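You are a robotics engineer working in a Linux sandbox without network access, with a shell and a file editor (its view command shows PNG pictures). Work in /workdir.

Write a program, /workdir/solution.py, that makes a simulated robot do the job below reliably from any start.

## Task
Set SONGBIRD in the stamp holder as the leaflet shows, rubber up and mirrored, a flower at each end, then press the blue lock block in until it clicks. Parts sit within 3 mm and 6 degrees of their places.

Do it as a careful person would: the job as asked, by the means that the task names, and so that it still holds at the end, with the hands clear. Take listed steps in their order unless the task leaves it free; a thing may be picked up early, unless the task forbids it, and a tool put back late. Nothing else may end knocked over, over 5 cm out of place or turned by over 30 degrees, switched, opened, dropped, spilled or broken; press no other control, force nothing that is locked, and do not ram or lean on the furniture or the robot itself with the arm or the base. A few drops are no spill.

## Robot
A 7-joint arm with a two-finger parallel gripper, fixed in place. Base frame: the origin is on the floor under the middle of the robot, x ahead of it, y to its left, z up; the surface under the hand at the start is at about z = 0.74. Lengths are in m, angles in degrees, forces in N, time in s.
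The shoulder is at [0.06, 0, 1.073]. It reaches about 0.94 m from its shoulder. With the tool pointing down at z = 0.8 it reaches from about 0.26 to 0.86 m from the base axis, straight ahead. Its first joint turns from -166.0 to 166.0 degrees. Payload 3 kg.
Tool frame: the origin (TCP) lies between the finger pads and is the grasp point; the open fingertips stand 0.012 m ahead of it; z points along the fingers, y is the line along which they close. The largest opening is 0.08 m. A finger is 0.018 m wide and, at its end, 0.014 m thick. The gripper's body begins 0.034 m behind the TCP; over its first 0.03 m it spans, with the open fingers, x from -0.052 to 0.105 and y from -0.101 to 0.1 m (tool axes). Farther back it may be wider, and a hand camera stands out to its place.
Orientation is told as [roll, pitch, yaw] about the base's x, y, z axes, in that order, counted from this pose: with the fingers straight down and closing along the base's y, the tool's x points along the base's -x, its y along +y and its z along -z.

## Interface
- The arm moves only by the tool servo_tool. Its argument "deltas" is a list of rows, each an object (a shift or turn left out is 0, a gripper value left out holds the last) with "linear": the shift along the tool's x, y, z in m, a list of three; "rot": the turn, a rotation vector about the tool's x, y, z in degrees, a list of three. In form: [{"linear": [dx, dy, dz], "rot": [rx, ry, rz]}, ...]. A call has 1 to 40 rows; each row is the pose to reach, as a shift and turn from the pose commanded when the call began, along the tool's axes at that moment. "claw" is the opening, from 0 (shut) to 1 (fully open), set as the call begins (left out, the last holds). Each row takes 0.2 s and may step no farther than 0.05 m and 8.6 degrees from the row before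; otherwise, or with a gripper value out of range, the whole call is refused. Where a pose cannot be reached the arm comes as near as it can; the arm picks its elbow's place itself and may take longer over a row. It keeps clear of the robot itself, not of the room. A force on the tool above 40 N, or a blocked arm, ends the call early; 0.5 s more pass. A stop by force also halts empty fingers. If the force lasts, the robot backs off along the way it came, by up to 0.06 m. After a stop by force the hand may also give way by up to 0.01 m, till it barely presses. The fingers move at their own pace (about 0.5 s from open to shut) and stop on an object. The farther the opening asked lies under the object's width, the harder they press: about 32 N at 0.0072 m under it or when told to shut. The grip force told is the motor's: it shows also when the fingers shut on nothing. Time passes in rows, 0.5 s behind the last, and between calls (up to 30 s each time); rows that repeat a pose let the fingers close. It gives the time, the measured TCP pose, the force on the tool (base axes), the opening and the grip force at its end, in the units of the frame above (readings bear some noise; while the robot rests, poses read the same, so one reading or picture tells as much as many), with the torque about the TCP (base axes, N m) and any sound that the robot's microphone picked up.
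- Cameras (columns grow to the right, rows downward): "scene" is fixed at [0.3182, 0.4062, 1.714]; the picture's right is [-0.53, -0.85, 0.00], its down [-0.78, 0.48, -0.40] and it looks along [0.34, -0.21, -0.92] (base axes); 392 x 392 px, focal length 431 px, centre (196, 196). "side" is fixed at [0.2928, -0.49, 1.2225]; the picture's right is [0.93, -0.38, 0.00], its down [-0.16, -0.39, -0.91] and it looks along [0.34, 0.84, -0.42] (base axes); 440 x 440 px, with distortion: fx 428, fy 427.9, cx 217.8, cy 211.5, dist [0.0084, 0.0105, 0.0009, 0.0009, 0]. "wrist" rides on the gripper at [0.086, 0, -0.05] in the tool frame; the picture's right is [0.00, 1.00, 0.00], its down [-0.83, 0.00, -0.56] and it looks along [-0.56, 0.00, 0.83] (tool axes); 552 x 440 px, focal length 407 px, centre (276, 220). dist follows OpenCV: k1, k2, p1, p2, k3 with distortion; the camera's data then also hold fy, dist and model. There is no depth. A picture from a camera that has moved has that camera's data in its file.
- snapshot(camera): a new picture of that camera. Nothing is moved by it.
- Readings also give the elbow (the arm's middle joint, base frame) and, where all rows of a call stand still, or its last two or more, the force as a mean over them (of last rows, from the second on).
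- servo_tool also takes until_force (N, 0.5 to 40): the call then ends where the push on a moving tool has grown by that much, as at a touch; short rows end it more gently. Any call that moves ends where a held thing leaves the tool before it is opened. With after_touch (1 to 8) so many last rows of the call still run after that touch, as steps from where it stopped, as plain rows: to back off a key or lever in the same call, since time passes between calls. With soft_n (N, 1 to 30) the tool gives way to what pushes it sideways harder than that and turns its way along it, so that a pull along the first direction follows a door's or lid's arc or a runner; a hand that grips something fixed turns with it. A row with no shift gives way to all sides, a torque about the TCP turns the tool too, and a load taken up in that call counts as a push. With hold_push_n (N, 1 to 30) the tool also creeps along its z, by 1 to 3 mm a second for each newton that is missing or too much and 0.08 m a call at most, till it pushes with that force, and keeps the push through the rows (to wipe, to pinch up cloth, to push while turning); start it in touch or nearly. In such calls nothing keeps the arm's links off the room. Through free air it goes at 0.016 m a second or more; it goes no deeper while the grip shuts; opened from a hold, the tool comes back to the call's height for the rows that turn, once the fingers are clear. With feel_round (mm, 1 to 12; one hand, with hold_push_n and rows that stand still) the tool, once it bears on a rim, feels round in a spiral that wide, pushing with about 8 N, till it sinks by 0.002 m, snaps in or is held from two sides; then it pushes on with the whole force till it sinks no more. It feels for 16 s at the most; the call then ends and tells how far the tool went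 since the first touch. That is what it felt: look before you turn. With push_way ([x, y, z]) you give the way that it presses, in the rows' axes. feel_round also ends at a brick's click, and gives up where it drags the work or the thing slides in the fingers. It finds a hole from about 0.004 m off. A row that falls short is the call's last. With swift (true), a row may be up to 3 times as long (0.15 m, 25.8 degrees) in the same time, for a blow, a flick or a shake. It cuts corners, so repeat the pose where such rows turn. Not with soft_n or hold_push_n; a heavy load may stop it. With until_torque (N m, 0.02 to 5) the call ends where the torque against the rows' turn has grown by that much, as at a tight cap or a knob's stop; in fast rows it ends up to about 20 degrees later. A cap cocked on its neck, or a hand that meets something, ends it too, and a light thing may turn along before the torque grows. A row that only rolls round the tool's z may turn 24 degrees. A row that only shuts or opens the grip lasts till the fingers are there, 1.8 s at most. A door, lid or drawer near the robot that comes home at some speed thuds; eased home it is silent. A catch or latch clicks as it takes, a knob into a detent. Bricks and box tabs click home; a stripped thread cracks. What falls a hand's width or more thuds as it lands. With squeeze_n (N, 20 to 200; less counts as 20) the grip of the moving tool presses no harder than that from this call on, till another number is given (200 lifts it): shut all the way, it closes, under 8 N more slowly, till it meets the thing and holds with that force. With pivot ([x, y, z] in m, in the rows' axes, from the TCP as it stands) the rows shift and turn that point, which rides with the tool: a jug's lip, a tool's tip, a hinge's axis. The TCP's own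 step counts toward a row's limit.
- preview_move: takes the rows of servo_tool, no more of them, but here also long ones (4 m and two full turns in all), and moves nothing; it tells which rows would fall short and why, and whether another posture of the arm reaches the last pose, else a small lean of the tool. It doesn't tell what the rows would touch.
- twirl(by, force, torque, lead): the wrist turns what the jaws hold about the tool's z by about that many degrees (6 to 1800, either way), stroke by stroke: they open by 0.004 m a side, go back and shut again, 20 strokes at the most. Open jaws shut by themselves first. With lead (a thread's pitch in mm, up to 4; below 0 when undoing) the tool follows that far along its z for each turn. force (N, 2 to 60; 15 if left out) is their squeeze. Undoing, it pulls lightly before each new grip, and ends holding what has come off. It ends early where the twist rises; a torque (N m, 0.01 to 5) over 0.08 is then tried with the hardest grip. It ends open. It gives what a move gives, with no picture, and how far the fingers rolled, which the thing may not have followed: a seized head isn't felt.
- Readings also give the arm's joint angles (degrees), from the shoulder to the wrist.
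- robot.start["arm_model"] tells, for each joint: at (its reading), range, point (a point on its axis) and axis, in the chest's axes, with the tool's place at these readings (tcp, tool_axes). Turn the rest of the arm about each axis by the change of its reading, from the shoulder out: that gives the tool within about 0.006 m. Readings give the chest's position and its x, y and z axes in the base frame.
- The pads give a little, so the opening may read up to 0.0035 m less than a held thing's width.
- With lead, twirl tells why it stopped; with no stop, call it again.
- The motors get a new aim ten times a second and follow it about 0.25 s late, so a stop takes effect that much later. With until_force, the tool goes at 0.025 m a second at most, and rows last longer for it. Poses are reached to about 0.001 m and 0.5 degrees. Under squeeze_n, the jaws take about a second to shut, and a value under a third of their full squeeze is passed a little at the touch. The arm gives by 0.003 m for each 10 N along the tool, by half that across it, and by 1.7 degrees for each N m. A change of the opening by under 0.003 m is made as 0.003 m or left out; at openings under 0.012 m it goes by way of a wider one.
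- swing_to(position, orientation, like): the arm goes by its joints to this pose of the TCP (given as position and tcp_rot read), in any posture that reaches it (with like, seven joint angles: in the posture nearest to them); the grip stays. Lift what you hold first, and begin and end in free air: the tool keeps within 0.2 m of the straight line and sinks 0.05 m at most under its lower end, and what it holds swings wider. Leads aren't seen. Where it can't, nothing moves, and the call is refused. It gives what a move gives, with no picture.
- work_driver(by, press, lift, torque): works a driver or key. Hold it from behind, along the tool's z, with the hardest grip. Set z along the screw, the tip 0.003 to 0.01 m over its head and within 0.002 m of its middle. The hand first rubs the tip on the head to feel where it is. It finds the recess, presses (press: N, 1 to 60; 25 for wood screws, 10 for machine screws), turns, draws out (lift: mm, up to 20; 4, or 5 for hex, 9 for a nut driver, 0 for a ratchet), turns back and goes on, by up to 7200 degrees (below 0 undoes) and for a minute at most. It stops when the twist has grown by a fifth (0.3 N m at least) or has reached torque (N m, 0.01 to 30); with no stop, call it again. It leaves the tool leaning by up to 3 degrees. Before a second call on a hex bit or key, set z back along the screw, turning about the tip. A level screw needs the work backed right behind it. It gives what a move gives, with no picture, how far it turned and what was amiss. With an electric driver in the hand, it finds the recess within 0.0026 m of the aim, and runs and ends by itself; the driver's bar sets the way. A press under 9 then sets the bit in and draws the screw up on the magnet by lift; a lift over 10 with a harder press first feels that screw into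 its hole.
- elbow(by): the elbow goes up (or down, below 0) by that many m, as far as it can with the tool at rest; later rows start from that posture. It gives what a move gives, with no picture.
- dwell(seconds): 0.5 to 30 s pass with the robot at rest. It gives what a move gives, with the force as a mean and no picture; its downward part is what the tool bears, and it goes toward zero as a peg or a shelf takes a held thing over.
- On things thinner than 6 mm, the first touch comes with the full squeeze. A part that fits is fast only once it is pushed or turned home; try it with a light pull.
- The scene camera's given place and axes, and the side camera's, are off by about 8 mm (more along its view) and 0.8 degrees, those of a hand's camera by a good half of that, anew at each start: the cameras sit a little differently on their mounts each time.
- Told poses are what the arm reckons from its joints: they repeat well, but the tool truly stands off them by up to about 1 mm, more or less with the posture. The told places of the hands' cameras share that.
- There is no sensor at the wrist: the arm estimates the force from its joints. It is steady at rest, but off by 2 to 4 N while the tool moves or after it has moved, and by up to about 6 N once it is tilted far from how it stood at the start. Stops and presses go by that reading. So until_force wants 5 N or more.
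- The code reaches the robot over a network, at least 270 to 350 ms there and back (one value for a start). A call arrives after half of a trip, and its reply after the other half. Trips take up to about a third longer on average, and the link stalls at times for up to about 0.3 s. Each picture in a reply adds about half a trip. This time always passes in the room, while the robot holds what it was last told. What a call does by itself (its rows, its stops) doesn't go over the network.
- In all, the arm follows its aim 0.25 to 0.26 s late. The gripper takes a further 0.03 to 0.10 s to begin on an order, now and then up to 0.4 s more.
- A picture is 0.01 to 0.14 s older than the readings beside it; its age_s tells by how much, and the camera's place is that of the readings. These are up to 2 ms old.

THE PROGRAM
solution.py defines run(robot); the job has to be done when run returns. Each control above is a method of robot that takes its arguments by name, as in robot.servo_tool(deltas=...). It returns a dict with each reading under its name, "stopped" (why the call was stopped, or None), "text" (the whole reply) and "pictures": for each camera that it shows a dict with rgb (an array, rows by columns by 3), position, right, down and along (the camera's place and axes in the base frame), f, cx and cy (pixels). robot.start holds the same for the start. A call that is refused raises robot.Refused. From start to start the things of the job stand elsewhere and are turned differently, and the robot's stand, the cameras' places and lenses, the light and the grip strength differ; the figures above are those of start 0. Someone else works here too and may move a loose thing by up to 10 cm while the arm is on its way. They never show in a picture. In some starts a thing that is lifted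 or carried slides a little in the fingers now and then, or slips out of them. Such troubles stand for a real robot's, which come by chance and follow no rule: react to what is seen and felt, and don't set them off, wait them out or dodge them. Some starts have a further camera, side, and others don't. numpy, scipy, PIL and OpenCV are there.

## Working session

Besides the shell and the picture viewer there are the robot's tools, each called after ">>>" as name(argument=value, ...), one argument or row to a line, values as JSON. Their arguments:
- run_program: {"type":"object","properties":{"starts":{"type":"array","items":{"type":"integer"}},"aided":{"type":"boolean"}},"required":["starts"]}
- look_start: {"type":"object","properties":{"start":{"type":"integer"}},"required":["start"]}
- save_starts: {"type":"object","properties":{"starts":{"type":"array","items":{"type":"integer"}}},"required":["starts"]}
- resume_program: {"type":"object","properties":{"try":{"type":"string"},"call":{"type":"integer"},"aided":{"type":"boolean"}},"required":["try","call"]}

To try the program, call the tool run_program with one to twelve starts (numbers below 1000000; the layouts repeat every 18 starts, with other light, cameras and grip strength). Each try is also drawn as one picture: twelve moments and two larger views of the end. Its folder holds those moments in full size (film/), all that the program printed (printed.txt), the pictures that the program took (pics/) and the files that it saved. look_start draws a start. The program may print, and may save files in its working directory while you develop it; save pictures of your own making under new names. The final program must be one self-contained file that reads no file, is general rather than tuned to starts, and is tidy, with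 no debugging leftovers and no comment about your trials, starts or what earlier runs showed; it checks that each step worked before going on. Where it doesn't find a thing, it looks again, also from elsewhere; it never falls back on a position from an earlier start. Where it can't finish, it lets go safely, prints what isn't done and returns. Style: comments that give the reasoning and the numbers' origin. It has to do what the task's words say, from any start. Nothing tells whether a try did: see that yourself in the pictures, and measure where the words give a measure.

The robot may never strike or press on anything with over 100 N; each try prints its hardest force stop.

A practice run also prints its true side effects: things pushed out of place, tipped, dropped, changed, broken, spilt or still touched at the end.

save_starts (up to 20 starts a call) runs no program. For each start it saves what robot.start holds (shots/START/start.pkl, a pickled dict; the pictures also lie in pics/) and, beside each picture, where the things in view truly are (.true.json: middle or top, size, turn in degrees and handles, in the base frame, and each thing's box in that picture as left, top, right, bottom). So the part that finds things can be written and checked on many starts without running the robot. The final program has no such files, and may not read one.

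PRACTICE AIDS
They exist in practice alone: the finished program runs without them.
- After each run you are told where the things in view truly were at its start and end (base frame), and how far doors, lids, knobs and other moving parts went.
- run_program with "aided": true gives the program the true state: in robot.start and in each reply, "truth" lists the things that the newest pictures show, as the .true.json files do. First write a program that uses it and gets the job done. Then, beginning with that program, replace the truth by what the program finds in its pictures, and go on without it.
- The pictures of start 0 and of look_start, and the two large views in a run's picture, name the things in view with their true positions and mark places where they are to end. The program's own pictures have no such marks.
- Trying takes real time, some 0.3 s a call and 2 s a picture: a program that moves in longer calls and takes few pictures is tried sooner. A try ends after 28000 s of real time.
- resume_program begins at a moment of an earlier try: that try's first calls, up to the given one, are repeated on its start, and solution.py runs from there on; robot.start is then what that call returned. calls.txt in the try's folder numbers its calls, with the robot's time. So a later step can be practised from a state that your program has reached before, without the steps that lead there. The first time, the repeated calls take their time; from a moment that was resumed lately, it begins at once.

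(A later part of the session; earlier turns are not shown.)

```bash
cd /workdir/dev; wc -l p1.py p2.py p3.py p4.py harness.py; cat build.sh; cat p1.py
```

```text
  242 p1.py
  344 p2.py
  124 p3.py
  516 p4.py
   31 harness.py
 1257 total
#!/bin/bash
cd /workdir/dev
if [ "$1" = final ]; then cat p1.py p2.py p3.py p4.py | grep -v '# DEV$' > ../solution.py; else cat p1.py p2.py p3.py p4.py harness.py $2 > ../solution.py; fi
python3 -m py_compile ../solution.py && rm -rf ../__pycache__
"""Sets SONGBIRD in the stamp holder, a flower at each end, and presses the lock block home.

The scene camera only tells where the mat lies. All else is measured with the wrist camera, by
fitting the edges of each thing's shape to its pictures. The trough leaves 0.45 mm a side, so the
camera's true seat on the hand is worked out first, and each part is measured in the fingers, in
the same picture as the trough, before it is lowered.

Lengths are in m and angles in degrees unless a name or a factor MM says otherwise.
"""
import itertools

import cv2
import numpy as np
from scipy.ndimage import gaussian_filter1d, map_coordinates
from scipy.spatial.transform import Rotation

MM = 0.001
DEG = np.pi / 180
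UP = np.array([0.0, 0.0, 1.0])


class Trouble(Exception):
    """A step did not work out: look again and try anew."""


# ------------------------------------------------------------------------------------ geometry

def turn(axes, degrees):
    return Rotation.from_euler(axes, degrees, degrees=True).as_matrix()


def spin(vector):
    """The rotation matrix of a rotation vector (radians)."""
    return cv2.Rodrigues(np.array(vector, float))[0]


def spin_of(R):
    return Rotation.from_matrix(R).as_rotvec()


def wrap(degrees):
    return (degrees + 180) % 360 - 180


def norm(v):
    return np.linalg.norm(v, axis=-1)


def unit(v):
    return v / np.maximum(norm(v), 1e-12)[..., None]


def grid(*axes):
    """All combinations of the values given for each axis, as rows."""
    return np.array(list(itertools.product(*axes)), float)


class Pose:
    """A frame: its origin p and its axes, the columns of R. Calling it maps points out of it."""

    def __init__(self, p=(0, 0, 0), R=np.eye(3)):
        self.p, self.R = np.array(p, float), np.array(R, float)

    def __call__(self, points):
        return np.asarray(points) @ self.R.T + self.p

    def __matmul__(self, other):
        return Pose(self(other.p), self.R @ other.R)

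    def inv(self):
        return Pose(-self.p @ self.R, self.R.T)

    def shifted(self, by):
        return Pose(self.p + by, self.R)

    def at_height(self, z):
        return Pose([self.p[0], self.p[1], z], self.R)

    def nudged(self, step, axes):
        """Shifted by step[:3] and turned in place by step[3:] (radians), both in the given axes."""
        return Pose(self.p + axes @ step[:3], spin(axes @ step[3:]) @ self.R)

    def step_to(self, other, axes):
        """The step that nudges this pose into the other."""
        return np.r_[(other.p - self.p) @ axes, spin_of(other.R @ self.R.T) @ axes]

    def near(self, other, length, degrees):
        step = self.step_to(other, np.eye(3))
        return norm(step[:3]) < length and norm(step[3:]) < degrees * DEG

    @property
    def yaw(self):
        return np.arctan2(self.R[1, 0], self.R[0, 0]) / DEG

    @property
    def tilt(self):
        return np.arccos(np.clip(self.R[2, 2], -1, 1)) / DEG


class Box:
    """A block of space between two corners in a frame."""

    def __init__(self, frame, low, high):
        self.pose = frame @ Pose((np.array(low) + high) / 2)
        self.half = (np.array(high) - low) / 2

    def corners(self):
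        return self.pose(grid((-1, 1), (-1, 1), (-1, 1)) * self.half)

    def distance(self, points):
        """How far the points lie outside; below 0 inside."""
        out = abs((points - self.pose.p) @ self.pose.R) - self.half
        return norm(np.maximum(out, 0)) + np.minimum(out.max(-1), 0)

    def cuts(self, eye, points, share):
        """Whether the rays from the eye to the points meet the box within that share of their way."""
        start, way = (eye - self.pose.p) @ self.pose.R, (points - eye) @ self.pose.R
        way = np.where(abs(way) < 1e-9, 1e-9, way)
        a, b = (-self.half - start) / way, (self.half - start) / way
        enter, leave = np.minimum(a, b).max(-1), np.maximum(a, b).min(-1)
        return (enter < leave) & (enter < share) & (leave > 0)


def along_loop(corners, step):
    """Points spread along a closed line of 3-D corners, and the line's direction at each."""
    sides = np.roll(corners, -1, 0) - corners
    counts = np.round(norm(sides) / step).astype(int)
    side = np.repeat(np.arange(len(corners)), counts)
    share = np.concatenate([(np.arange(n) + 0.5) / n for n in counts if n])
    return corners[side] + sides[side] * share[:, None], unit(sides[side])


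def rectangle(half_x, half_y, z=0.0):
    return np.array([[-half_x, -half_y, z], [half_x, -half_y, z], [half_x, half_y, z], [-half_x, half_y, z]])


# ------------------------------------------------------------------------------------ the things
# All sizes were measured in calibrated close-ups of the kit.

# The leaflet's order of setting, from the plain end of the trough to the end marked LOCK. The
# rubber is mirrored, so the word runs backwards; the letters' feet point to the label's side.
ROW = ['flower', *reversed('SONGBIRD'), 'flower', 'lock']

# A block's frame: the middle of its body, x along the word, y to the letter's head, z to the rubber.
WIDTHS = {'flower': 15.4, 'A': 18.4, 'B': 17.1, 'D': 17.2, 'E': 16.0, 'G': 18.3, 'I': 11.0, 'N': 16.7,
          'O': 18.7, 'R': 17.7, 'S': 16.6, 'T': 17.0, 'lock': 22.0}            # mm; A, E, T are spares
HALF_LENGTH, HALF_HEIGHT, RUBBER_TOP = 13 * MM, 12 * MM, 13.7 * MM
# These look (nearly) alike when turned half round. The small letter printed on the foot's face tells.
TWO_WAY = ('I', 'N', 'O', 'S')

# The rubber's outlines from above, in 0.1 mm: counter-clockwise, then any holes, clockwise.
GLYPHS = {
    'flower': '-42,-62 -27,-63 -13,-56 0,-42 13,-56 27,-63 42,-62 55,-55 62,-42 63,-27 56,-13 42,0 56,13 '
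              '63,27 62,42 55,55 42,62 27,63 13,56 0,42 -13,56 -27,63 -42,62 -55,55 -62,42 -63,27 -56,13 '
              '-42,0 -56,-13 -63,-27 -62,-42 -55,-55',
    'A': '-77,-99 -47,-99 -31,-50 31,-50 47,-99 77,-99 19,99 -19,99 / -20,-15 0,48 20,-15',
    'B': '71,-99 71,99 -17,99 -39,92 -55,78 -61,63 -61,36 -53,18 -40,5 -54,-3 -65,-15 -72,-38 -67,-68 '
         '-55,-85 -38,-96 -24,-99 / 39,-68 -15,-68 -30,-63 -38,-49 -37,-30 -28,-17 -7,-12 39,-12 / '
         '38,19 -8,19 -21,24 -27,36 -26,57 -18,66 -1,69 38,69',
    'D': '72,-99 72,99 6,99 -19,94 -43,81 -58,62 -71,19 -70,-21 -58,-61 -40,-84 -22,-94 -4,-99 / '
         '39,-67 4,-67 -12,-62 -24,-51 -31,-38 -39,-12 -38,18 -28,45 -10,62 0,66 39,66',
    'E': '66,-99 66,99 -61,99 -61,68 31,68 31,18 -55,18 -55,-14 31,-14 31,-67 -66,-67 -66,-99',
    'G': '20,-98 43,-87 64,-64 75,-31 77,-4 75,30 65,62 43,87 12,99 -24,98 -41,92 -61,77 -74,50 -46,40 '
         '-36,55 -14,67 4,68 25,58 39,40 44,3 38,-37 25,-57 8,-66 -23,-65 -47,-54 -47,-24 -10,-24 -10,4 '
         '-77,4 -77,-69 -55,-87 -24,-98',
    'I': '-17,-99 17,-99 17,99 -17,99',
    'N': '-69,-99 -32,-99 39,37 39,-99 69,-99 69,99 32,99 -39,-37 -39,99 -69,99',
    'O': '15,-99 45,-86 63,-66 78,-22 78,22 63,66 45,86 15,99 -15,99 -45,86 -63,66 -78,22 -78,-22 -63,-66 '
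         '-45,-86 -15,-99 / 0,-68 -20,-63 -36,-48 -46,-15 -46,15 -36,48 -20,63 0,68 20,63 36,48 46,15 '
         '46,-15 36,-48 20,-63',
    'R': '-73,-99 -38,-99 0,-23 41,-23 41,-99 73,-99 73,99 -26,98 -43,90 -58,76 -66,56 -64,20 -54,0 '
         '-33,-17 / 40,10 -11,10 -23,13 -31,22 -33,48 -22,64 -7,68 40,68',
    'S': '41,-92 55,-81 68,-49 39,-43 34,-54 21,-66 7,-70 -15,-69 -31,-60 -36,-50 -35,-36 -23,-22 33,-4 '
         '54,14 60,27 61,58 53,77 37,91 13,98 -30,95 -50,84 -63,53 -34,47 -27,60 -7,71 9,71 25,62 29,44 '
         '17,26 -32,11 -57,-5 -67,-24 -67,-60 -58,-79 -41,-93 -22,-98 22,-99',
    'T': '-17,-99 17,-99 17,67 71,67 71,99 -71,99 -71,67 -17,67',
}

# The holder's frame: the middle of the brass rim's top, x to the LOCK end, the label on the -y side.
RIM_HALF = (100.35 * MM, 19.6 * MM)
TROUGH_END, TROUGH_DEPTH, PIN_X = 94.55 * MM, 10 * MM, 82.85 * MM
BASE_LOW, BASE_HIGH = np.array([-112, -34, -28]) * MM, np.array([112, 34, -12]) * MM
LABEL = grid(np.linspace(74, 91, 9), np.linspace(-31, -23, 5), [-12]) * MM
PLAY = 0.2 * MM     # a block's share of the 3 mm by which the trough is longer than the row

# The mat's frame: the middle of its top, x away from the robot.
MAT_HALF, MAT_THICKNESS, TABLE_Z = (0.155, 0.42), 9 * MM, 0.74
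RAILS = [((0.101, y, 0), (0.109, y + 0.24, 0.006)) for y in (-0.36, 0.12)]
# The leaflet stands 18 mm or more behind the mat and leans back by 27 degrees. A plane just in
# front of it, along the whole mat, is kept clear; that keeps the hand off the wall as well.
LEAFLET_FOOT, LEAFLET_LEAN = np.array([0.170, 0, -MAT_THICKNESS]), 25


def place_in_row(index):
    """Where the part with that index belongs, in the holder's frame."""
    x = -TROUGH_END + (sum(WIDTHS[kind] for kind in ROW[:index]) + WIDTHS[ROW[index]] / 2) * MM
    return Pose([PIN_X if ROW[index] == 'lock' else x + (index + 1) * PLAY, 0, HALF_HEIGHT - TROUGH_DEPTH])


class Shape:
    """A kind of block: the corners of its body and the outline of its rubber."""

    def __init__(self, kind):
        self.half = np.array([WIDTHS[kind] * MM / 2, HALF_LENGTH, HALF_HEIGHT])
        signs = grid((-1, 1), (-1, 1), (-1, 1))
        self.loops = []
        if kind == 'lock':
            # Its foot tapers by 2 mm a side over 4.5 mm, so that it wedges the row together.
            x, y, z = self.half
            self.body = np.r_[rectangle(x, y, z), rectangle(x, y, 4.5 * MM - z), rectangle(x - 2 * MM, y, -z)]
            self.top = HALF_HEIGHT
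            return
        # The wood's edges are rounded; a 0.4 mm bevel gives the same outline.
        self.body = np.concatenate([signs * (self.half - 0.4 * MM * (1 - axis)) for axis in np.eye(3)])
        self.top = RUBBER_TOP
        for loop in GLYPHS[kind].split('/'):
            corners = np.array([corner.split(',') for corner in loop.split()], float) * 0.1 * MM
            self.loops.append(np.c_[corners, np.full(len(corners), RUBBER_TOP)])
        self.glyph, self.glyph_way = map(np.concatenate, zip(*(along_loop(c, 1.5 * MM) for c in self.loops)))

    def box(self, pose):
        return Box(pose, -self.half, [*self.half[:2], self.top])


SHAPES = {kind: Shape(kind) for kind in WIDTHS}


class Block:
    """A block as last seen. sure tells whether it is known which way round it is."""

    def __init__(self, kind, pose, sure=False, seen_from=np.inf):
        self.kind, self.pose, self.seen_from = kind, pose, seen_from
        self.sure = sure or kind not in TWO_WAY
        self.shape = SHAPES[kind]

    @property
    def box(self):
        return self.shape.box(self.pose)

    @property
    def upright(self):
        return self.pose.tilt < 12
```

```bash
cd /workdir/dev; cat p2.py
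```

```text
# ------------------------------------------------------------------------------------ pictures

class View:
    """A picture, its camera's pose (x right, y down, z ahead) and its colours sorted by thing."""

    def __init__(self, picture):
        self.rgb = picture['rgb'].astype(np.float32)
        u, _, vt = np.linalg.svd(np.array([picture[axis] for axis in ('right', 'down', 'along')]).T)
        self.told = self.cam = Pose(picture['position'], u @ vt)
        self.f = picture['f']
        self.centre = np.array([picture['cx'], picture['cy']]) - 0.5    # pixel i spans i to i + 1
        self.open = np.pad(np.ones(np.array(self.rgb.shape[:2]) - 6, np.uint8), 3)
        r, g, b = np.moveaxis(self.rgb, 2, 0)
        # Each map is high on its thing and low around it. They are sums of channels, not ratios,
        # so that blur does not shift their edges.
        self.maps = {'brass': (r + g) / 2, 'wood': r - g, 'rubber': -g, 'lock': b - g}
        # Ratios hold in light and shade. Rubber gives 0.45 here; wood, brass and the base under 0.15.
        r, g, b = np.moveaxis(cv2.GaussianBlur(self.rgb, (0, 0), 0.6), 2, 0)
        self.red = np.clip((np.minimum(r - g, r - 2 * g + b) / (r + g + 20) - 0.1) / 0.2, 0, 1)
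        self.blue = ((b - g) / (b + g + 20) > 0.09) & (b > 1.5 * r)
        self.green = ((g - r) / (g + r + 10) > 0.1) & ~self.blue

    def project(self, points, cam=None):
        cam = cam or self.cam
        q = (np.asarray(points) - cam.p) @ cam.R
        return q[..., :2] / np.maximum(q[..., 2:], MM) * self.f + self.centre

    def on_level(self, pixels, z):
        """Where the pixels' rays meet the level z."""
        flat = (np.asarray(pixels, float) - self.centre) / self.f
        rays = np.concatenate([flat, np.ones_like(flat[..., :1])], -1) @ self.cam.R.T
        return self.cam.p + rays * (z - self.cam.p[2]) / np.minimum(rays[..., 2:], -0.05)

    def sample(self, image, points):
        uv = self.project(points)
        return map_coordinates(np.asarray(image, np.float32), [uv[..., 1], uv[..., 0]], order=1)

    def shows(self, points):
        return self.sample(self.open, points) > 0.99

    def cover(self, points, margin):
        """Marks the hull of the points, grown by so many pixels, as hidden."""
        hull = cv2.convexHull(np.clip(self.project(points), -3000, 3000).astype(np.int32))
        cv2.fillConvexPoly(self.open, hull, 0)
        cv2.polylines(self.open, [hull], True, 0, 2 * margin)

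    def find_edges(self, name, points, outwards, ways, reach):
        """Searches across the given edge points, so many pixels each way, for the steepest fall of
        that map (with no name, for any change of colour). Gives the spots, the normals, the falls."""
        uv = self.project(points)
        way = unit(self.project(points + 0.1 * MM * ways) - uv)
        normal = np.c_[way[:, 1], -way[:, 0]]
        normal *= np.sign(np.sum(normal * (self.project(points + 0.1 * MM * outwards) - uv), 1))[:, None]
        steps = np.arange(-reach - 1.5, reach + 1.6, 0.5)
        spots = (uv[:, None, None] + steps[:, None, None] * normal[:, None, None]
                 + np.array([[-1.0], [0.0], [1.0]]) * way[:, None, None])

        def fall_of(image):
            across = map_coordinates(image, [spots[..., 1], spots[..., 0]], order=1, mode='nearest').mean(2)
            return -2 * gaussian_filter1d(across, 1.3, order=1, axis=1, mode='nearest')

        fall = fall_of(self.maps[name]) if name else np.sqrt(sum(fall_of(self.rgb[..., c]) ** 2 for c in range(3)))
        i, each = fall[:, 3:-3].argmax(1) + 3, np.arange(len(points))
        a, b, c = fall[each, i - 1], fall[each, i], fall[each, i + 1]
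        peak = steps[i] + 0.5 * np.clip(0.5 * (a - c) / np.minimum(a - 2 * b + c, -1e-6), -1, 1)
        return uv + peak[:, None] * normal, normal, b


# An edge set is (map's name, points, outward normals, directions), in the thing's own frame.

def unhidden(edges, view, pose, others, share=0.995):
    """The part of an edge set that is in the picture and not behind one of the other boxes."""
    name, points, outwards, ways = edges
    beside = pose(points + 0.7 * MM * outwards)
    keep = view.shows(beside)
    for box in others:
        keep &= ~box.cuts(view.cam.p, beside, share)
    return name, points[keep], outwards[keep], ways[keep]


def rim_edges(others=()):
    """The brass rim's outer edge: in any light, brass is brighter than the base and its own flank."""
    points, ways = along_loop(rectangle(*RIM_HALF), 2.5 * MM)
    return lambda view, pose: [unhidden(('brass', points, np.cross(ways, UP), ways), view, pose, others)]


def block_edges(kind, others=(), on_mat=True, body=True):
    """A block's outline against what lies behind it, and its rubber's outline against the wood."""
    shape = SHAPES[kind]

    def edges(view, pose):
        eye, sets = pose.inv()(view.cam.p), []
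        if body:
            hull = cv2.convexHull(view.project(pose(shape.body)).astype(np.float32), returnPoints=False)
            points, ways = along_loop(shape.body[hull[:, 0]], 2 * MM)
            outwards = unit(np.cross(ways, points - eye))
            outwards *= np.sign(np.sum(outwards * points, 1))[:, None]
            name = 'lock' if kind == 'lock' else 'wood' if on_mat else None
            sets.append(unhidden((name, points, outwards, ways), view, pose, others, np.inf))
        if shape.loops and unit(eye - RUBBER_TOP * UP)[2] > 0.2:
            # Where the rubber's dark flank faces the camera, its outline is the flank's foot.
            points, outwards = shape.glyph.copy(), np.cross(shape.glyph_way, UP)
            points[np.sum((eye - points) * outwards, 1) > 0, 2] = HALF_HEIGHT
            sets.append(unhidden(('rubber', points, outwards, shape.glyph_way), view, pose, others))
        return sets
    return edges


def fit(pose, edges_of, views, reaches, spread, axes=np.eye(3), mount=None):
    """Moves a pose until the thing's edges lie on those in the views.

    reaches are the search widths (pixels) of the rounds, spread how far off the first guess may be
    (mm and degrees, in the given axes). With a mount, the camera's error is fitted too. Gives the
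    pose, the mount and, for each edge set, the share of its points that lie on an edge.
    """
    guess, free = pose, 6 if mount is None else 12
    # The mount's spread is the robot's stated one: some 5 mm and half a degree.
    stiffness = (np.r_[spread, 5, 5, 5, 0.5, 0.5, 0.5] * np.tile(np.repeat([MM, DEG], 3), 2))[:free] ** -2.0

    def moved(step):
        return pose.nudged(step[:6], axes), mount and mount.nudged(step[6:], np.eye(3))

    def misses(at, seat):
        return [np.sum((view.project(at(points), seat and view.told @ seat) - spots) * normals, 1)
                for view, points, spots, normals, _ in found]

    for reach in reaches:
        found = []
        for view in views:
            view.cam = view.told @ mount if mount else view.cam
            for name, points, outwards, ways in edges_of(view, pose):
                if len(points):
                    found.append((view, points, *view.find_edges(
                        name, pose(points), outwards @ pose.R.T, ways @ pose.R.T, reach)))
        if not found:
            return guess, mount, np.zeros(1)
        strong = np.concatenate([falls > 4 for *_, falls in found])     # grain alone stays under 4
        for _ in range(3):
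            miss = np.concatenate(misses(pose, mount))
            slopes = np.array([np.concatenate(misses(*moved(e))) - miss for e in np.eye(free) * 1e-6]).T / 1e-6
            weights = strong / (1 + (miss / max(reach / 4, 0.6)) ** 2)
            drift = guess.step_to(pose, axes)
            if mount:
                drift = np.r_[drift, Pose().step_to(mount, np.eye(3))]
            pose, mount = moved(-np.linalg.solve(slopes.T @ (slopes * weights[:, None]) + np.diag(stiffness),
                                                 slopes.T @ (weights * miss) + stiffness * drift))
    support = [np.mean((abs(miss) < 1.2) & (falls > 4)) for miss, (*_, falls) in zip(misses(pose, mount), found)]
    return pose, mount, np.array(support)


def overlap(view, image, polygons, around):
    """How well a painted shape matches an image of shares (0 to 1), judged within the hull of some
    points: shared area over joint area. polygons are lists of 3-D loops, each list painted even-odd."""
    around = view.project(around)
    low = np.maximum(around.min(0).astype(int) - 1, 0)
    high = np.minimum(around.max(0).astype(int) + 3, image.shape[::-1])
    if (high - low).min() < 2:
        return 0.0
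    window = np.s_[low[1]:high[1], low[0]:high[0]]
    fine = np.zeros(3 * (high - low)[::-1], np.uint8)
    for loops in polygons:
        cv2.fillPoly(fine, [np.round(((view.project(c) - low) * 3 + 1) * 8).astype(np.int32) for c in loops],
                     255, shift=3)
    painted = cv2.resize(fine, tuple(high - low), interpolation=cv2.INTER_AREA) / 255
    judged = cv2.fillConvexPoly(np.zeros(painted.shape, np.uint8),
                                cv2.convexHull(np.round(around - low).astype(np.int32)), 1) * view.open[window]
    seen = image[window].astype(float)
    return np.sum(np.minimum(painted, seen) * judged) / max(np.sum(np.maximum(painted, seen) * judged), 1)


def glyph_match(view, kind, pose):
    """How well the red in the picture matches that block's rubber, flanks included."""
    shape = SHAPES[kind]
    layers = [[pose(loop - depth * UP) for loop in shape.loops] for depth in (0, 0.8 * MM, 1.5 * MM)]
    return overlap(view, view.red, layers, pose(rectangle(*shape.half[:2] + 0.5 * MM, RUBBER_TOP)))


def body_match(view, mask, kind, pose):
    """How well a mask matches that block's outline."""
    body = pose(SHAPES[kind].body)
    hull = cv2.convexHull(view.project(body).astype(np.float32), returnPoints=False)[:, 0]
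    return overlap(view, mask, [[body[hull]]], pose.p + 1.35 * (body - pose.p))


PATCH = np.stack([*np.meshgrid(*[np.arange(-16, 16.1, 0.8) * MM] * 2), np.zeros((41, 41))], -1)


def glyph_patterns():
    """Each glyph at each 6 degrees, painted on PATCH about its centroid, for a first guess."""
    guesses, patterns = [], []
    for kind in GLYPHS:
        for yaw in range(0, 360, 6):
            R = turn('z', yaw)
            fine = cv2.fillPoly(np.zeros((164, 164), np.uint8), [
                np.round((loop @ R.T)[:, :2] / (0.2 * MM) + 81.5).astype(np.int32) for loop in SHAPES[kind].loops], 255)
            middle = np.argwhere(fine).mean(0)[::-1] - 81.5
            fine = np.roll(fine, -np.round(middle).astype(int), (1, 0))
            pattern = cv2.GaussianBlur(cv2.resize(fine, (41, 41), interpolation=cv2.INTER_AREA) / 255, (0, 0), 0.9)
            patterns.append(unit((pattern - pattern.mean()).ravel()))
            guesses.append((kind, Pose([*(-middle * 0.2 * MM), 0], R)))
    return guesses, np.array(patterns, np.float32)


GLYPH_GUESSES, GLYPH_PATTERNS = glyph_patterns()
STANDING = (5, 5, 1, 0.3, 0.3, 15)      # a block stands flat on a surface whose height is known to 1 mm


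def blobs(view, mask, z, smallest, largest):
    """The patches of a mask that are whole in the picture and of that area (mm^2, across the line
    of sight) if they lie at the level z. Gives each one's mask and its middle on that level."""
    count, labels, stats, middles = cv2.connectedComponentsWithStats(mask.astype(np.uint8))
    cut = np.unique(labels[view.open == 0])
    for label in range(1, count):
        middle = view.on_level(middles[label], z)
        ray = (middle - view.cam.p) @ view.cam.R
        area = stats[label, cv2.CC_STAT_AREA] * (ray[2] / view.f / MM) ** 2 * unit(ray)[2]
        if label not in cut and smallest < area < largest:
            yield labels == label, middle


def read_glyph(view, mask, middle, others):
    """The standing block whose rubber makes that red patch, or None."""
    red = view.red * cv2.dilate(mask.astype(np.uint8), np.ones((3, 3), np.uint8))
    patch = view.sample(red, middle + PATCH)
    if patch.sum() < 20:
        return None
    middle = middle + np.tensordot(patch, PATCH) / patch.sum()
    patch = view.sample(red, middle + PATCH)
    likeness = GLYPH_PATTERNS @ unit((patch - patch.mean()).ravel())
    tried, best, best_score = [], None, 0
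    for i in np.argsort(-likeness)[:60]:
        kind, offset = GLYPH_GUESSES[i]
        if likeness[i] < max(likeness.max() - 0.15, 0.55) or len(tried) == 5:
            break
        period = 180 if kind in ('I', 'N', 'O', 'flower') else 360
        if any(k == kind and abs(wrap((yaw - offset.yaw) * 360 / period)) < 50 for k, yaw in tried):
            continue
        tried.append((kind, offset.yaw))
        guess = offset.shifted(middle - (RUBBER_TOP - 0.8 * MM) * UP)
        scale = view.f * MM / norm(middle - view.cam.p)
        pose, _, support = fit(guess, block_edges(kind, others), [view], (1 + scale, 1.5, 1.5), STANDING)
        match = glyph_match(view, kind, pose)
        # The body's outline has a say too: it alone tells which way a flower's block runs.
        score = match + 0.3 * support.mean()
        if match > 0.65 and support[-1] > 0.55 and score > best_score:
            best, best_score = Block(kind, pose, seen_from=norm(pose.p - view.cam.p)), score
    return best


def read_foot(view, block, others):
    """Looks for the small letter on the block's end faces and turns its pose to suit."""
    for side in (-1, 1):
        face = block.pose(grid(np.arange(-3.6, 3.7, 0.4), [13 * side], np.arange(-5, 8.1, 0.4)) * MM)
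        facing = unit(view.cam.p - face.mean(0)) @ block.pose.R[:, 1] * side
        # The print's strokes are 1 mm wide and blur away under about 0.9 pixels to the mm.
        if facing * view.f * MM / norm(view.cam.p - block.pose.p) < 0.9 or not view.shows(face).all():
            continue
        if any(box.cuts(view.cam.p, face, 1).any() for box in others):
            continue
        shade = view.sample(view.rgb[..., 0], face).reshape(19, -1)
        dip = 1 - np.percentile(shade / np.percentile(shade, 80, axis=0), 4)
        if not 0.15 < dip < 0.3:
            if (dip >= 0.3) == (side > 0):
                block.pose = block.pose @ Pose(R=turn('z', 180))
            block.sure = True
    return block


def read_lock(view, mask, middle, others):
    """The standing lock block that makes that blue patch, or None."""
    guesses = [Pose(middle, turn('z', yaw)) for yaw in range(0, 180, 5)]
    first = max(guesses, key=lambda pose: body_match(view, mask, 'lock', pose))
    best, best_score = None, 0
    for yaw in (0, 90):
        pose, _, support = fit(first @ Pose(R=turn('z', yaw)), block_edges('lock', others), [view],
                               (6, 3, 1.5, 1.5), STANDING)
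        score = body_match(view, mask, 'lock', pose) + 0.3 * support.mean()
        if support.mean() > 0.7 and score > best_score:
            best, best_score = Block('lock', pose, seen_from=norm(pose.p - view.cam.p)), score
    return best


def level_grid(middle, yaw, half, cell):
    """Points on a level square about the middle; the first index runs along the yaw."""
    steps = np.arange(-half, half + cell / 2, cell)
    flat = np.stack([*np.meshgrid(steps, steps, indexing='ij'), np.zeros((len(steps),) * 2)], -1)
    return Pose(middle, turn('z', yaw))(flat)


def find_mat(views, z, cell):
    """The pose of the mat-sized rectangle that holds the most green and the least else."""
    def votes(points):
        seen = sum(view.shows(points) * 1.0 for view in views)
        green = sum(view.sample(view.green * view.open, points) for view in views)
        # Arm and parts hide some green, so its absence counts for less than its presence.
        return np.where(seen > 0, 1.5 * green / np.maximum(seen, 1) - 0.5, 0).astype(np.float32)

    points = level_grid([0.5, 0, z], 0, 1.0, 5 * MM)
    patches = cv2.morphologyEx((votes(points) > 0.25).astype(np.uint8), cv2.MORPH_OPEN, np.ones((5, 5), np.uint8))
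    count, labels, stats, _ = cv2.connectedComponentsWithStats(patches)
    if count < 2 or stats[1:, cv2.CC_STAT_AREA].max() * (5 * MM) ** 2 < 0.05:
        return None
    green = points[labels == 1 + stats[1:, cv2.CC_STAT_AREA].argmax()]
    _, sides, yaw = cv2.minAreaRect((green[:, :2] / MM).astype(np.float32))
    yaw += 90 * (sides[0] > sides[1])
    middle = green.mean(0)
    yaw += 180 * (turn('z', yaw)[:, 0] @ middle < 0)
    size = tuple(2 * int(round(half / cell)) + 1 for half in MAT_HALF[::-1])
    best, best_sum = None, -np.inf
    for way in yaw + np.arange(-1.5, 1.6, 0.5):
        points = level_grid(middle, way, 0.6, cell)
        sums = cv2.boxFilter(votes(points), -1, size, borderType=cv2.BORDER_CONSTANT)
        if sums.max() > best_sum:
            best, best_sum = Pose(points[np.unravel_index(sums.argmax(), sums.shape)], turn('z', way)), sums.max()
    return best


def find_holder(view, z, others=()):
    """The holder's pose from one picture that shows its whole rim, or None: a bright frame of the
    rim's size with dark on all four sides, and the blue label at one corner."""
    cell, guesses = 2 * MM, []
    bright = np.log(view.maps['brass'] + 10)
    middle = view.on_level(view.centre, z)
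    for yaw in range(0, 180, 3):
        points = level_grid(middle, yaw, 0.3, cell)
        top, seen = view.sample(bright, points), view.shows(points)
        steps = []
        for axis, band in ((0, (2, 15)), (1, (90, 2))):
            mean = cv2.blur(top, band[::-1])
            for side in (-1, 1):
                inside, outside = (side * int(round((RIM_HALF[axis] + d) / cell)) for d in (-3 * MM, 4 * MM))
                steps.append(np.where(np.roll(seen, -outside, axis),
                                      np.roll(mean, -inside, axis) - np.roll(mean, -outside, axis), -1))
        score = np.min(steps, 0) + np.mean(steps, 0)
        guesses.append((score.max(), Pose(points[np.unravel_index(score.argmax(), score.shape)], turn('z', yaw))))
    for _, guess in sorted(guesses, key=lambda scored: -scored[0])[:5]:
        pose, _, support = fit(guess, rim_edges(others), [view], (8, 5, 3, 1.5, 1.5), (10, 10, 15, 3, 3, 5))
        ends = [pose, pose @ Pose(R=turn('z', 180))]
        blue = [view.sample(view.blue, end(LABEL)).mean() for end in ends]
        if support.mean() > 0.75 and abs(blue[0] - blue[1]) > 0.12:
            return ends[int(np.argmax(blue))]
    return None
```

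```bash
cd /workdir/dev; cat p3.py; cat harness.py
```

```text
# ------------------------------------------------------------------------------------ the arm

TOOL_DOWN = np.diag([-1.0, 1.0, -1.0])
SHOULDER = np.array([0.06, 0.0, 1.073])
FULL_OPENING, FINGER_TIP, FINGER_HALF = 0.08, 12 * MM, 9 * MM


def finger_boxes(tool, opening):
    """Each finger's tip as the robot's data give it, and its shank, which flares outwards."""
    half = opening / 2
    return [Box(tool @ Pose(R=turn('z', way)), low, high) for way in (0, 180) for low, high in (
        ((-FINGER_HALF, half, -8 * MM), (FINGER_HALF, half + 14.5 * MM, FINGER_TIP)),
        ((-11 * MM, half + 2 * MM, -34 * MM), (11 * MM, half + 26 * MM, -8 * MM)))]


def body_boxes(tool):
    """The gripper's bar, the box and the camera on its two sides, and the wrist, with 2 mm to spare."""
    return [Box(tool, np.array(low) * MM, np.array(high) * MM) for low, high in (
        ((-22, -103, -60), (22, 103, -32)), ((-34, -104, -110), (34, 104, -55)),
        ((-54, -19, -80), (0, 19, -32)), ((0, -16, -100), (107, 16, -32)), ((-80, -80, -260), (80, 80, -110)))]


def least_gap(boxes, others):
    """The least room between any of the boxes and any of the others, by separating axes."""
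    (pa, Ra, ha), (pb, Rb, hb) = ([np.array(column) for column in zip(*((b.pose.p, b.pose.R.T, b.half) for b in group))]
                                  for group in (boxes, others))
    shape = (len(boxes), len(others), 3, 3)
    Ra, Rb = np.broadcast_to(Ra[:, None], shape), np.broadcast_to(Rb[None], shape)
    crossed = np.cross(Ra[:, :, :, None], Rb[:, :, None]).reshape(*shape[:2], 9, 3)
    axes = np.concatenate([Ra, Rb, np.where(norm(crossed)[..., None] > 1e-3, unit(crossed), UP)], 2)
    gaps = (abs(np.einsum('abkx,abx->abk', axes, pb[None] - pa[:, None]))
            - np.einsum('abki,ai->abk', abs(axes @ Ra.swapaxes(2, 3)), ha)
            - np.einsum('abki,bi->abk', abs(axes @ Rb.swapaxes(2, 3)), hb))
    return gaps.max(2).min()


def bearing(point):
    return np.arctan2(point[1], point[0] - SHOULDER[0]) / DEG


def lean_and_yaw(tool):
    """Splits the tool's turn into a lean (rotation vector) and a yaw, counted as the last joint runs."""
    axis = np.cross(-UP, tool.R[:, 2])
    lean = unit(axis) * np.arctan2(norm(axis), -tool.R[2, 2])
    middle = bearing(tool.p) + 45       # the last joint's range, -209 to 119, has its middle there
    return lean, middle + wrap(Pose(R=spin(-lean) @ tool.R @ TOOL_DOWN).yaw - middle)


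def stretch(tool):
    """From shoulder to wrist. The wrist lies 0.207 m behind the TCP and 0.088 m off the tool's axis."""
    way = tool.p - 0.207 * tool.R[:, 2] - SHOULDER
    along = way @ tool.R[:, 2]
    return np.hypot(along, norm(way - along * tool.R[:, 2]) - 0.088)


def reachable(tool):
    """The arm's links span 0.719 m. The last joint turns 164 degrees either way from its middle,
    of which the elbow's own swing may use up some 25."""
    return 0.3 < stretch(tool) < 0.71 and abs(lean_and_yaw(tool)[1] - bearing(tool.p) - 45) < 138


def between(start, goal, step):
    """Poses from start (left out) to goal, at most that step and 8 degrees apart."""
    (lean_a, yaw_a), (lean_b, yaw_b) = lean_and_yaw(start), lean_and_yaw(goal)
    degrees = abs(yaw_b - yaw_a) + norm(lean_b - lean_a) / DEG
    count = max(1, int(np.ceil(max(norm(goal.p - start.p) / step, degrees / 8))))
    return [Pose(start.p + (goal.p - start.p) * k,
                 spin(lean_a + (lean_b - lean_a) * k) @ turn('z', yaw_a + (yaw_b - yaw_a) * k) @ TOOL_DOWN)
            for k in np.arange(1, count + 1) / count]


class Arm:
    """Moves the tool to poses in the base frame and takes the wrist camera's pictures."""

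    def __init__(self, robot):
        self.robot = robot
        self.take(robot.start)
        self.aim = self.pose
        self.mount = Pose()         # the wrist camera's true pose, seen from its told one
        self.calibrated = False
        self.first_seat = self.seat = self.pose.inv() @ View(robot.start['pictures']['wrist']).told
        self.seat_steps = []

    def take(self, reading):
        self.reading = reading
        self.pose = Pose(reading['position'], turn('xyz', reading['tcp_rot']) @ TOOL_DOWN)
        self.opening = reading['grip_width']

    def run(self, poses, **options):
        """Goes through the poses and rests there. Gives the reason if the move was stopped."""
        poses = poses + poses[-1:]
        for first in range(0, len(poses), 40):
            part = poses[first:first + 40]
            steps = [self.aim.step_to(pose, self.aim.R) for pose in part]
            self.take(self.robot.servo_tool(deltas=[
                {'linear': step[:3].tolist(), 'rot': (step[3:] / DEG).tolist()} for step in steps], **options))
            log('   move', fmt(part[-1]), options or '', 'err', part[-1].step_to(self.pose, np.eye(3)) / np.repeat([MM, DEG], 3), 't', self.reading['t'], 'F', self.reading['force'], 'w', self.opening, 'J', np.array(self.reading['joint angles']).round().astype(int), self.reading['stopped'] or '', extras(self.reading))  # DEV
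            # Rows count from the pose last commanded, which is not told. The joints stick up to
            # 0.5 mm off it, so it is tracked by reckoning and drawn only partly to the readings.
            if self.reading['stopped'] or not self.pose.near(part[-1], 4 * MM, 2):
                self.aim = self.pose
                return self.reading['stopped'] or 'the arm fell short'
            self.aim = part[-1].nudged(0.3 * part[-1].step_to(self.pose, np.eye(3)), np.eye(3))
        return None

    def move(self, goal, step=0.04, **options):
        return self.run(between(self.aim, goal, step), **options)

    def grip(self, opening):
        self.run([self.aim], claw=float(np.clip(opening / FULL_OPENING, 0, 1)))

    def look(self):
        """A wrist picture with the fingers masked. Its tool is the TCP's pose when it was taken."""
        view = View(self.robot.snapshot(camera='wrist')['pictures']['wrist'])
        # The camera's pose is told more finely than the tool's, so the tool's is taken from it.
        self.seat_steps.append(self.first_seat.step_to(self.pose.inv() @ view.told, np.eye(3)))
        self.seat = self.first_seat.nudged(np.median(self.seat_steps, 0), np.eye(3))
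        view.tool, view.cam = view.told @ self.seat.inv(), view.told @ self.mount
        for box in finger_boxes(view.tool, self.opening):
            view.cover(box.corners(), 4 if self.calibrated else 45)     # a mount 10 mm off: 45 pixels
        log('   look', keep(view, self))  # DEV
        return view


# ---- development harness
import pickle, time, traceback
np.set_printoptions(precision=2, suppress=True, linewidth=220)
_LOG = open('log.txt', 'w'); _VIEWS = []; _TRUTH = {}; _CALLS = []
def log(*a): print(*a, file=_LOG, flush=True)
def fmt(p): return None if p is None else f'[{p.p[0]*1e3:.1f} {p.p[1]*1e3:.1f} {p.p[2]*1e3:.1f} y{p.yaw:.1f} t{p.tilt:.1f}]'
def extras(l): return {k: v for k, v in l.items() if k not in ('stopped','text','t','position','tcp_rot','force','mean force','ft_torque','grip_width','grip_force','joint angles','elbow','chest position','chest axes','pictures','truth',"joints allow a turn about the tool's z of")} or ''
def keep(view, arm): return f'#{len(_CALLS)}'
def miss(b):
    T = [t for t in _TRUTH.get('now', []) if 'block' in t['name'] and (b.kind.lower() in t['name'].split())]
    if not T: return fmt(b.pose)
    t = min(T, key=lambda t: norm(np.array(t['centre']) - b.pose.p)); d = (b.pose.p + [0, 0, .001] - t['centre']) * 1e3
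    return f"({d[0]:.1f},{d[1]:.1f},{d[2]:.1f},{wrap(b.pose.yaw - t['yaw']):.0f})"
class _Proxy:
    def __init__(s, r): s._r = r; s.start = r.start; s.Refused = r.Refused
    def __getattr__(s, n):
        f = getattr(s._r, n)
        def g(**k):
            out = f(**k); _CALLS.append((n, k, out))
            if out.get('truth'): _TRUTH['now'] = out['truth']
            return out
        return g
_run = run
def run(robot):
    t = time.process_time()
    try: _run(_Proxy(robot))
    except Exception: log(traceback.format_exc()); print(traceback.format_exc()[-600:])
    log('cpu', time.process_time() - t)
    pickle.dump((robot.start, _CALLS), open('calls.pkl', 'wb'))
```

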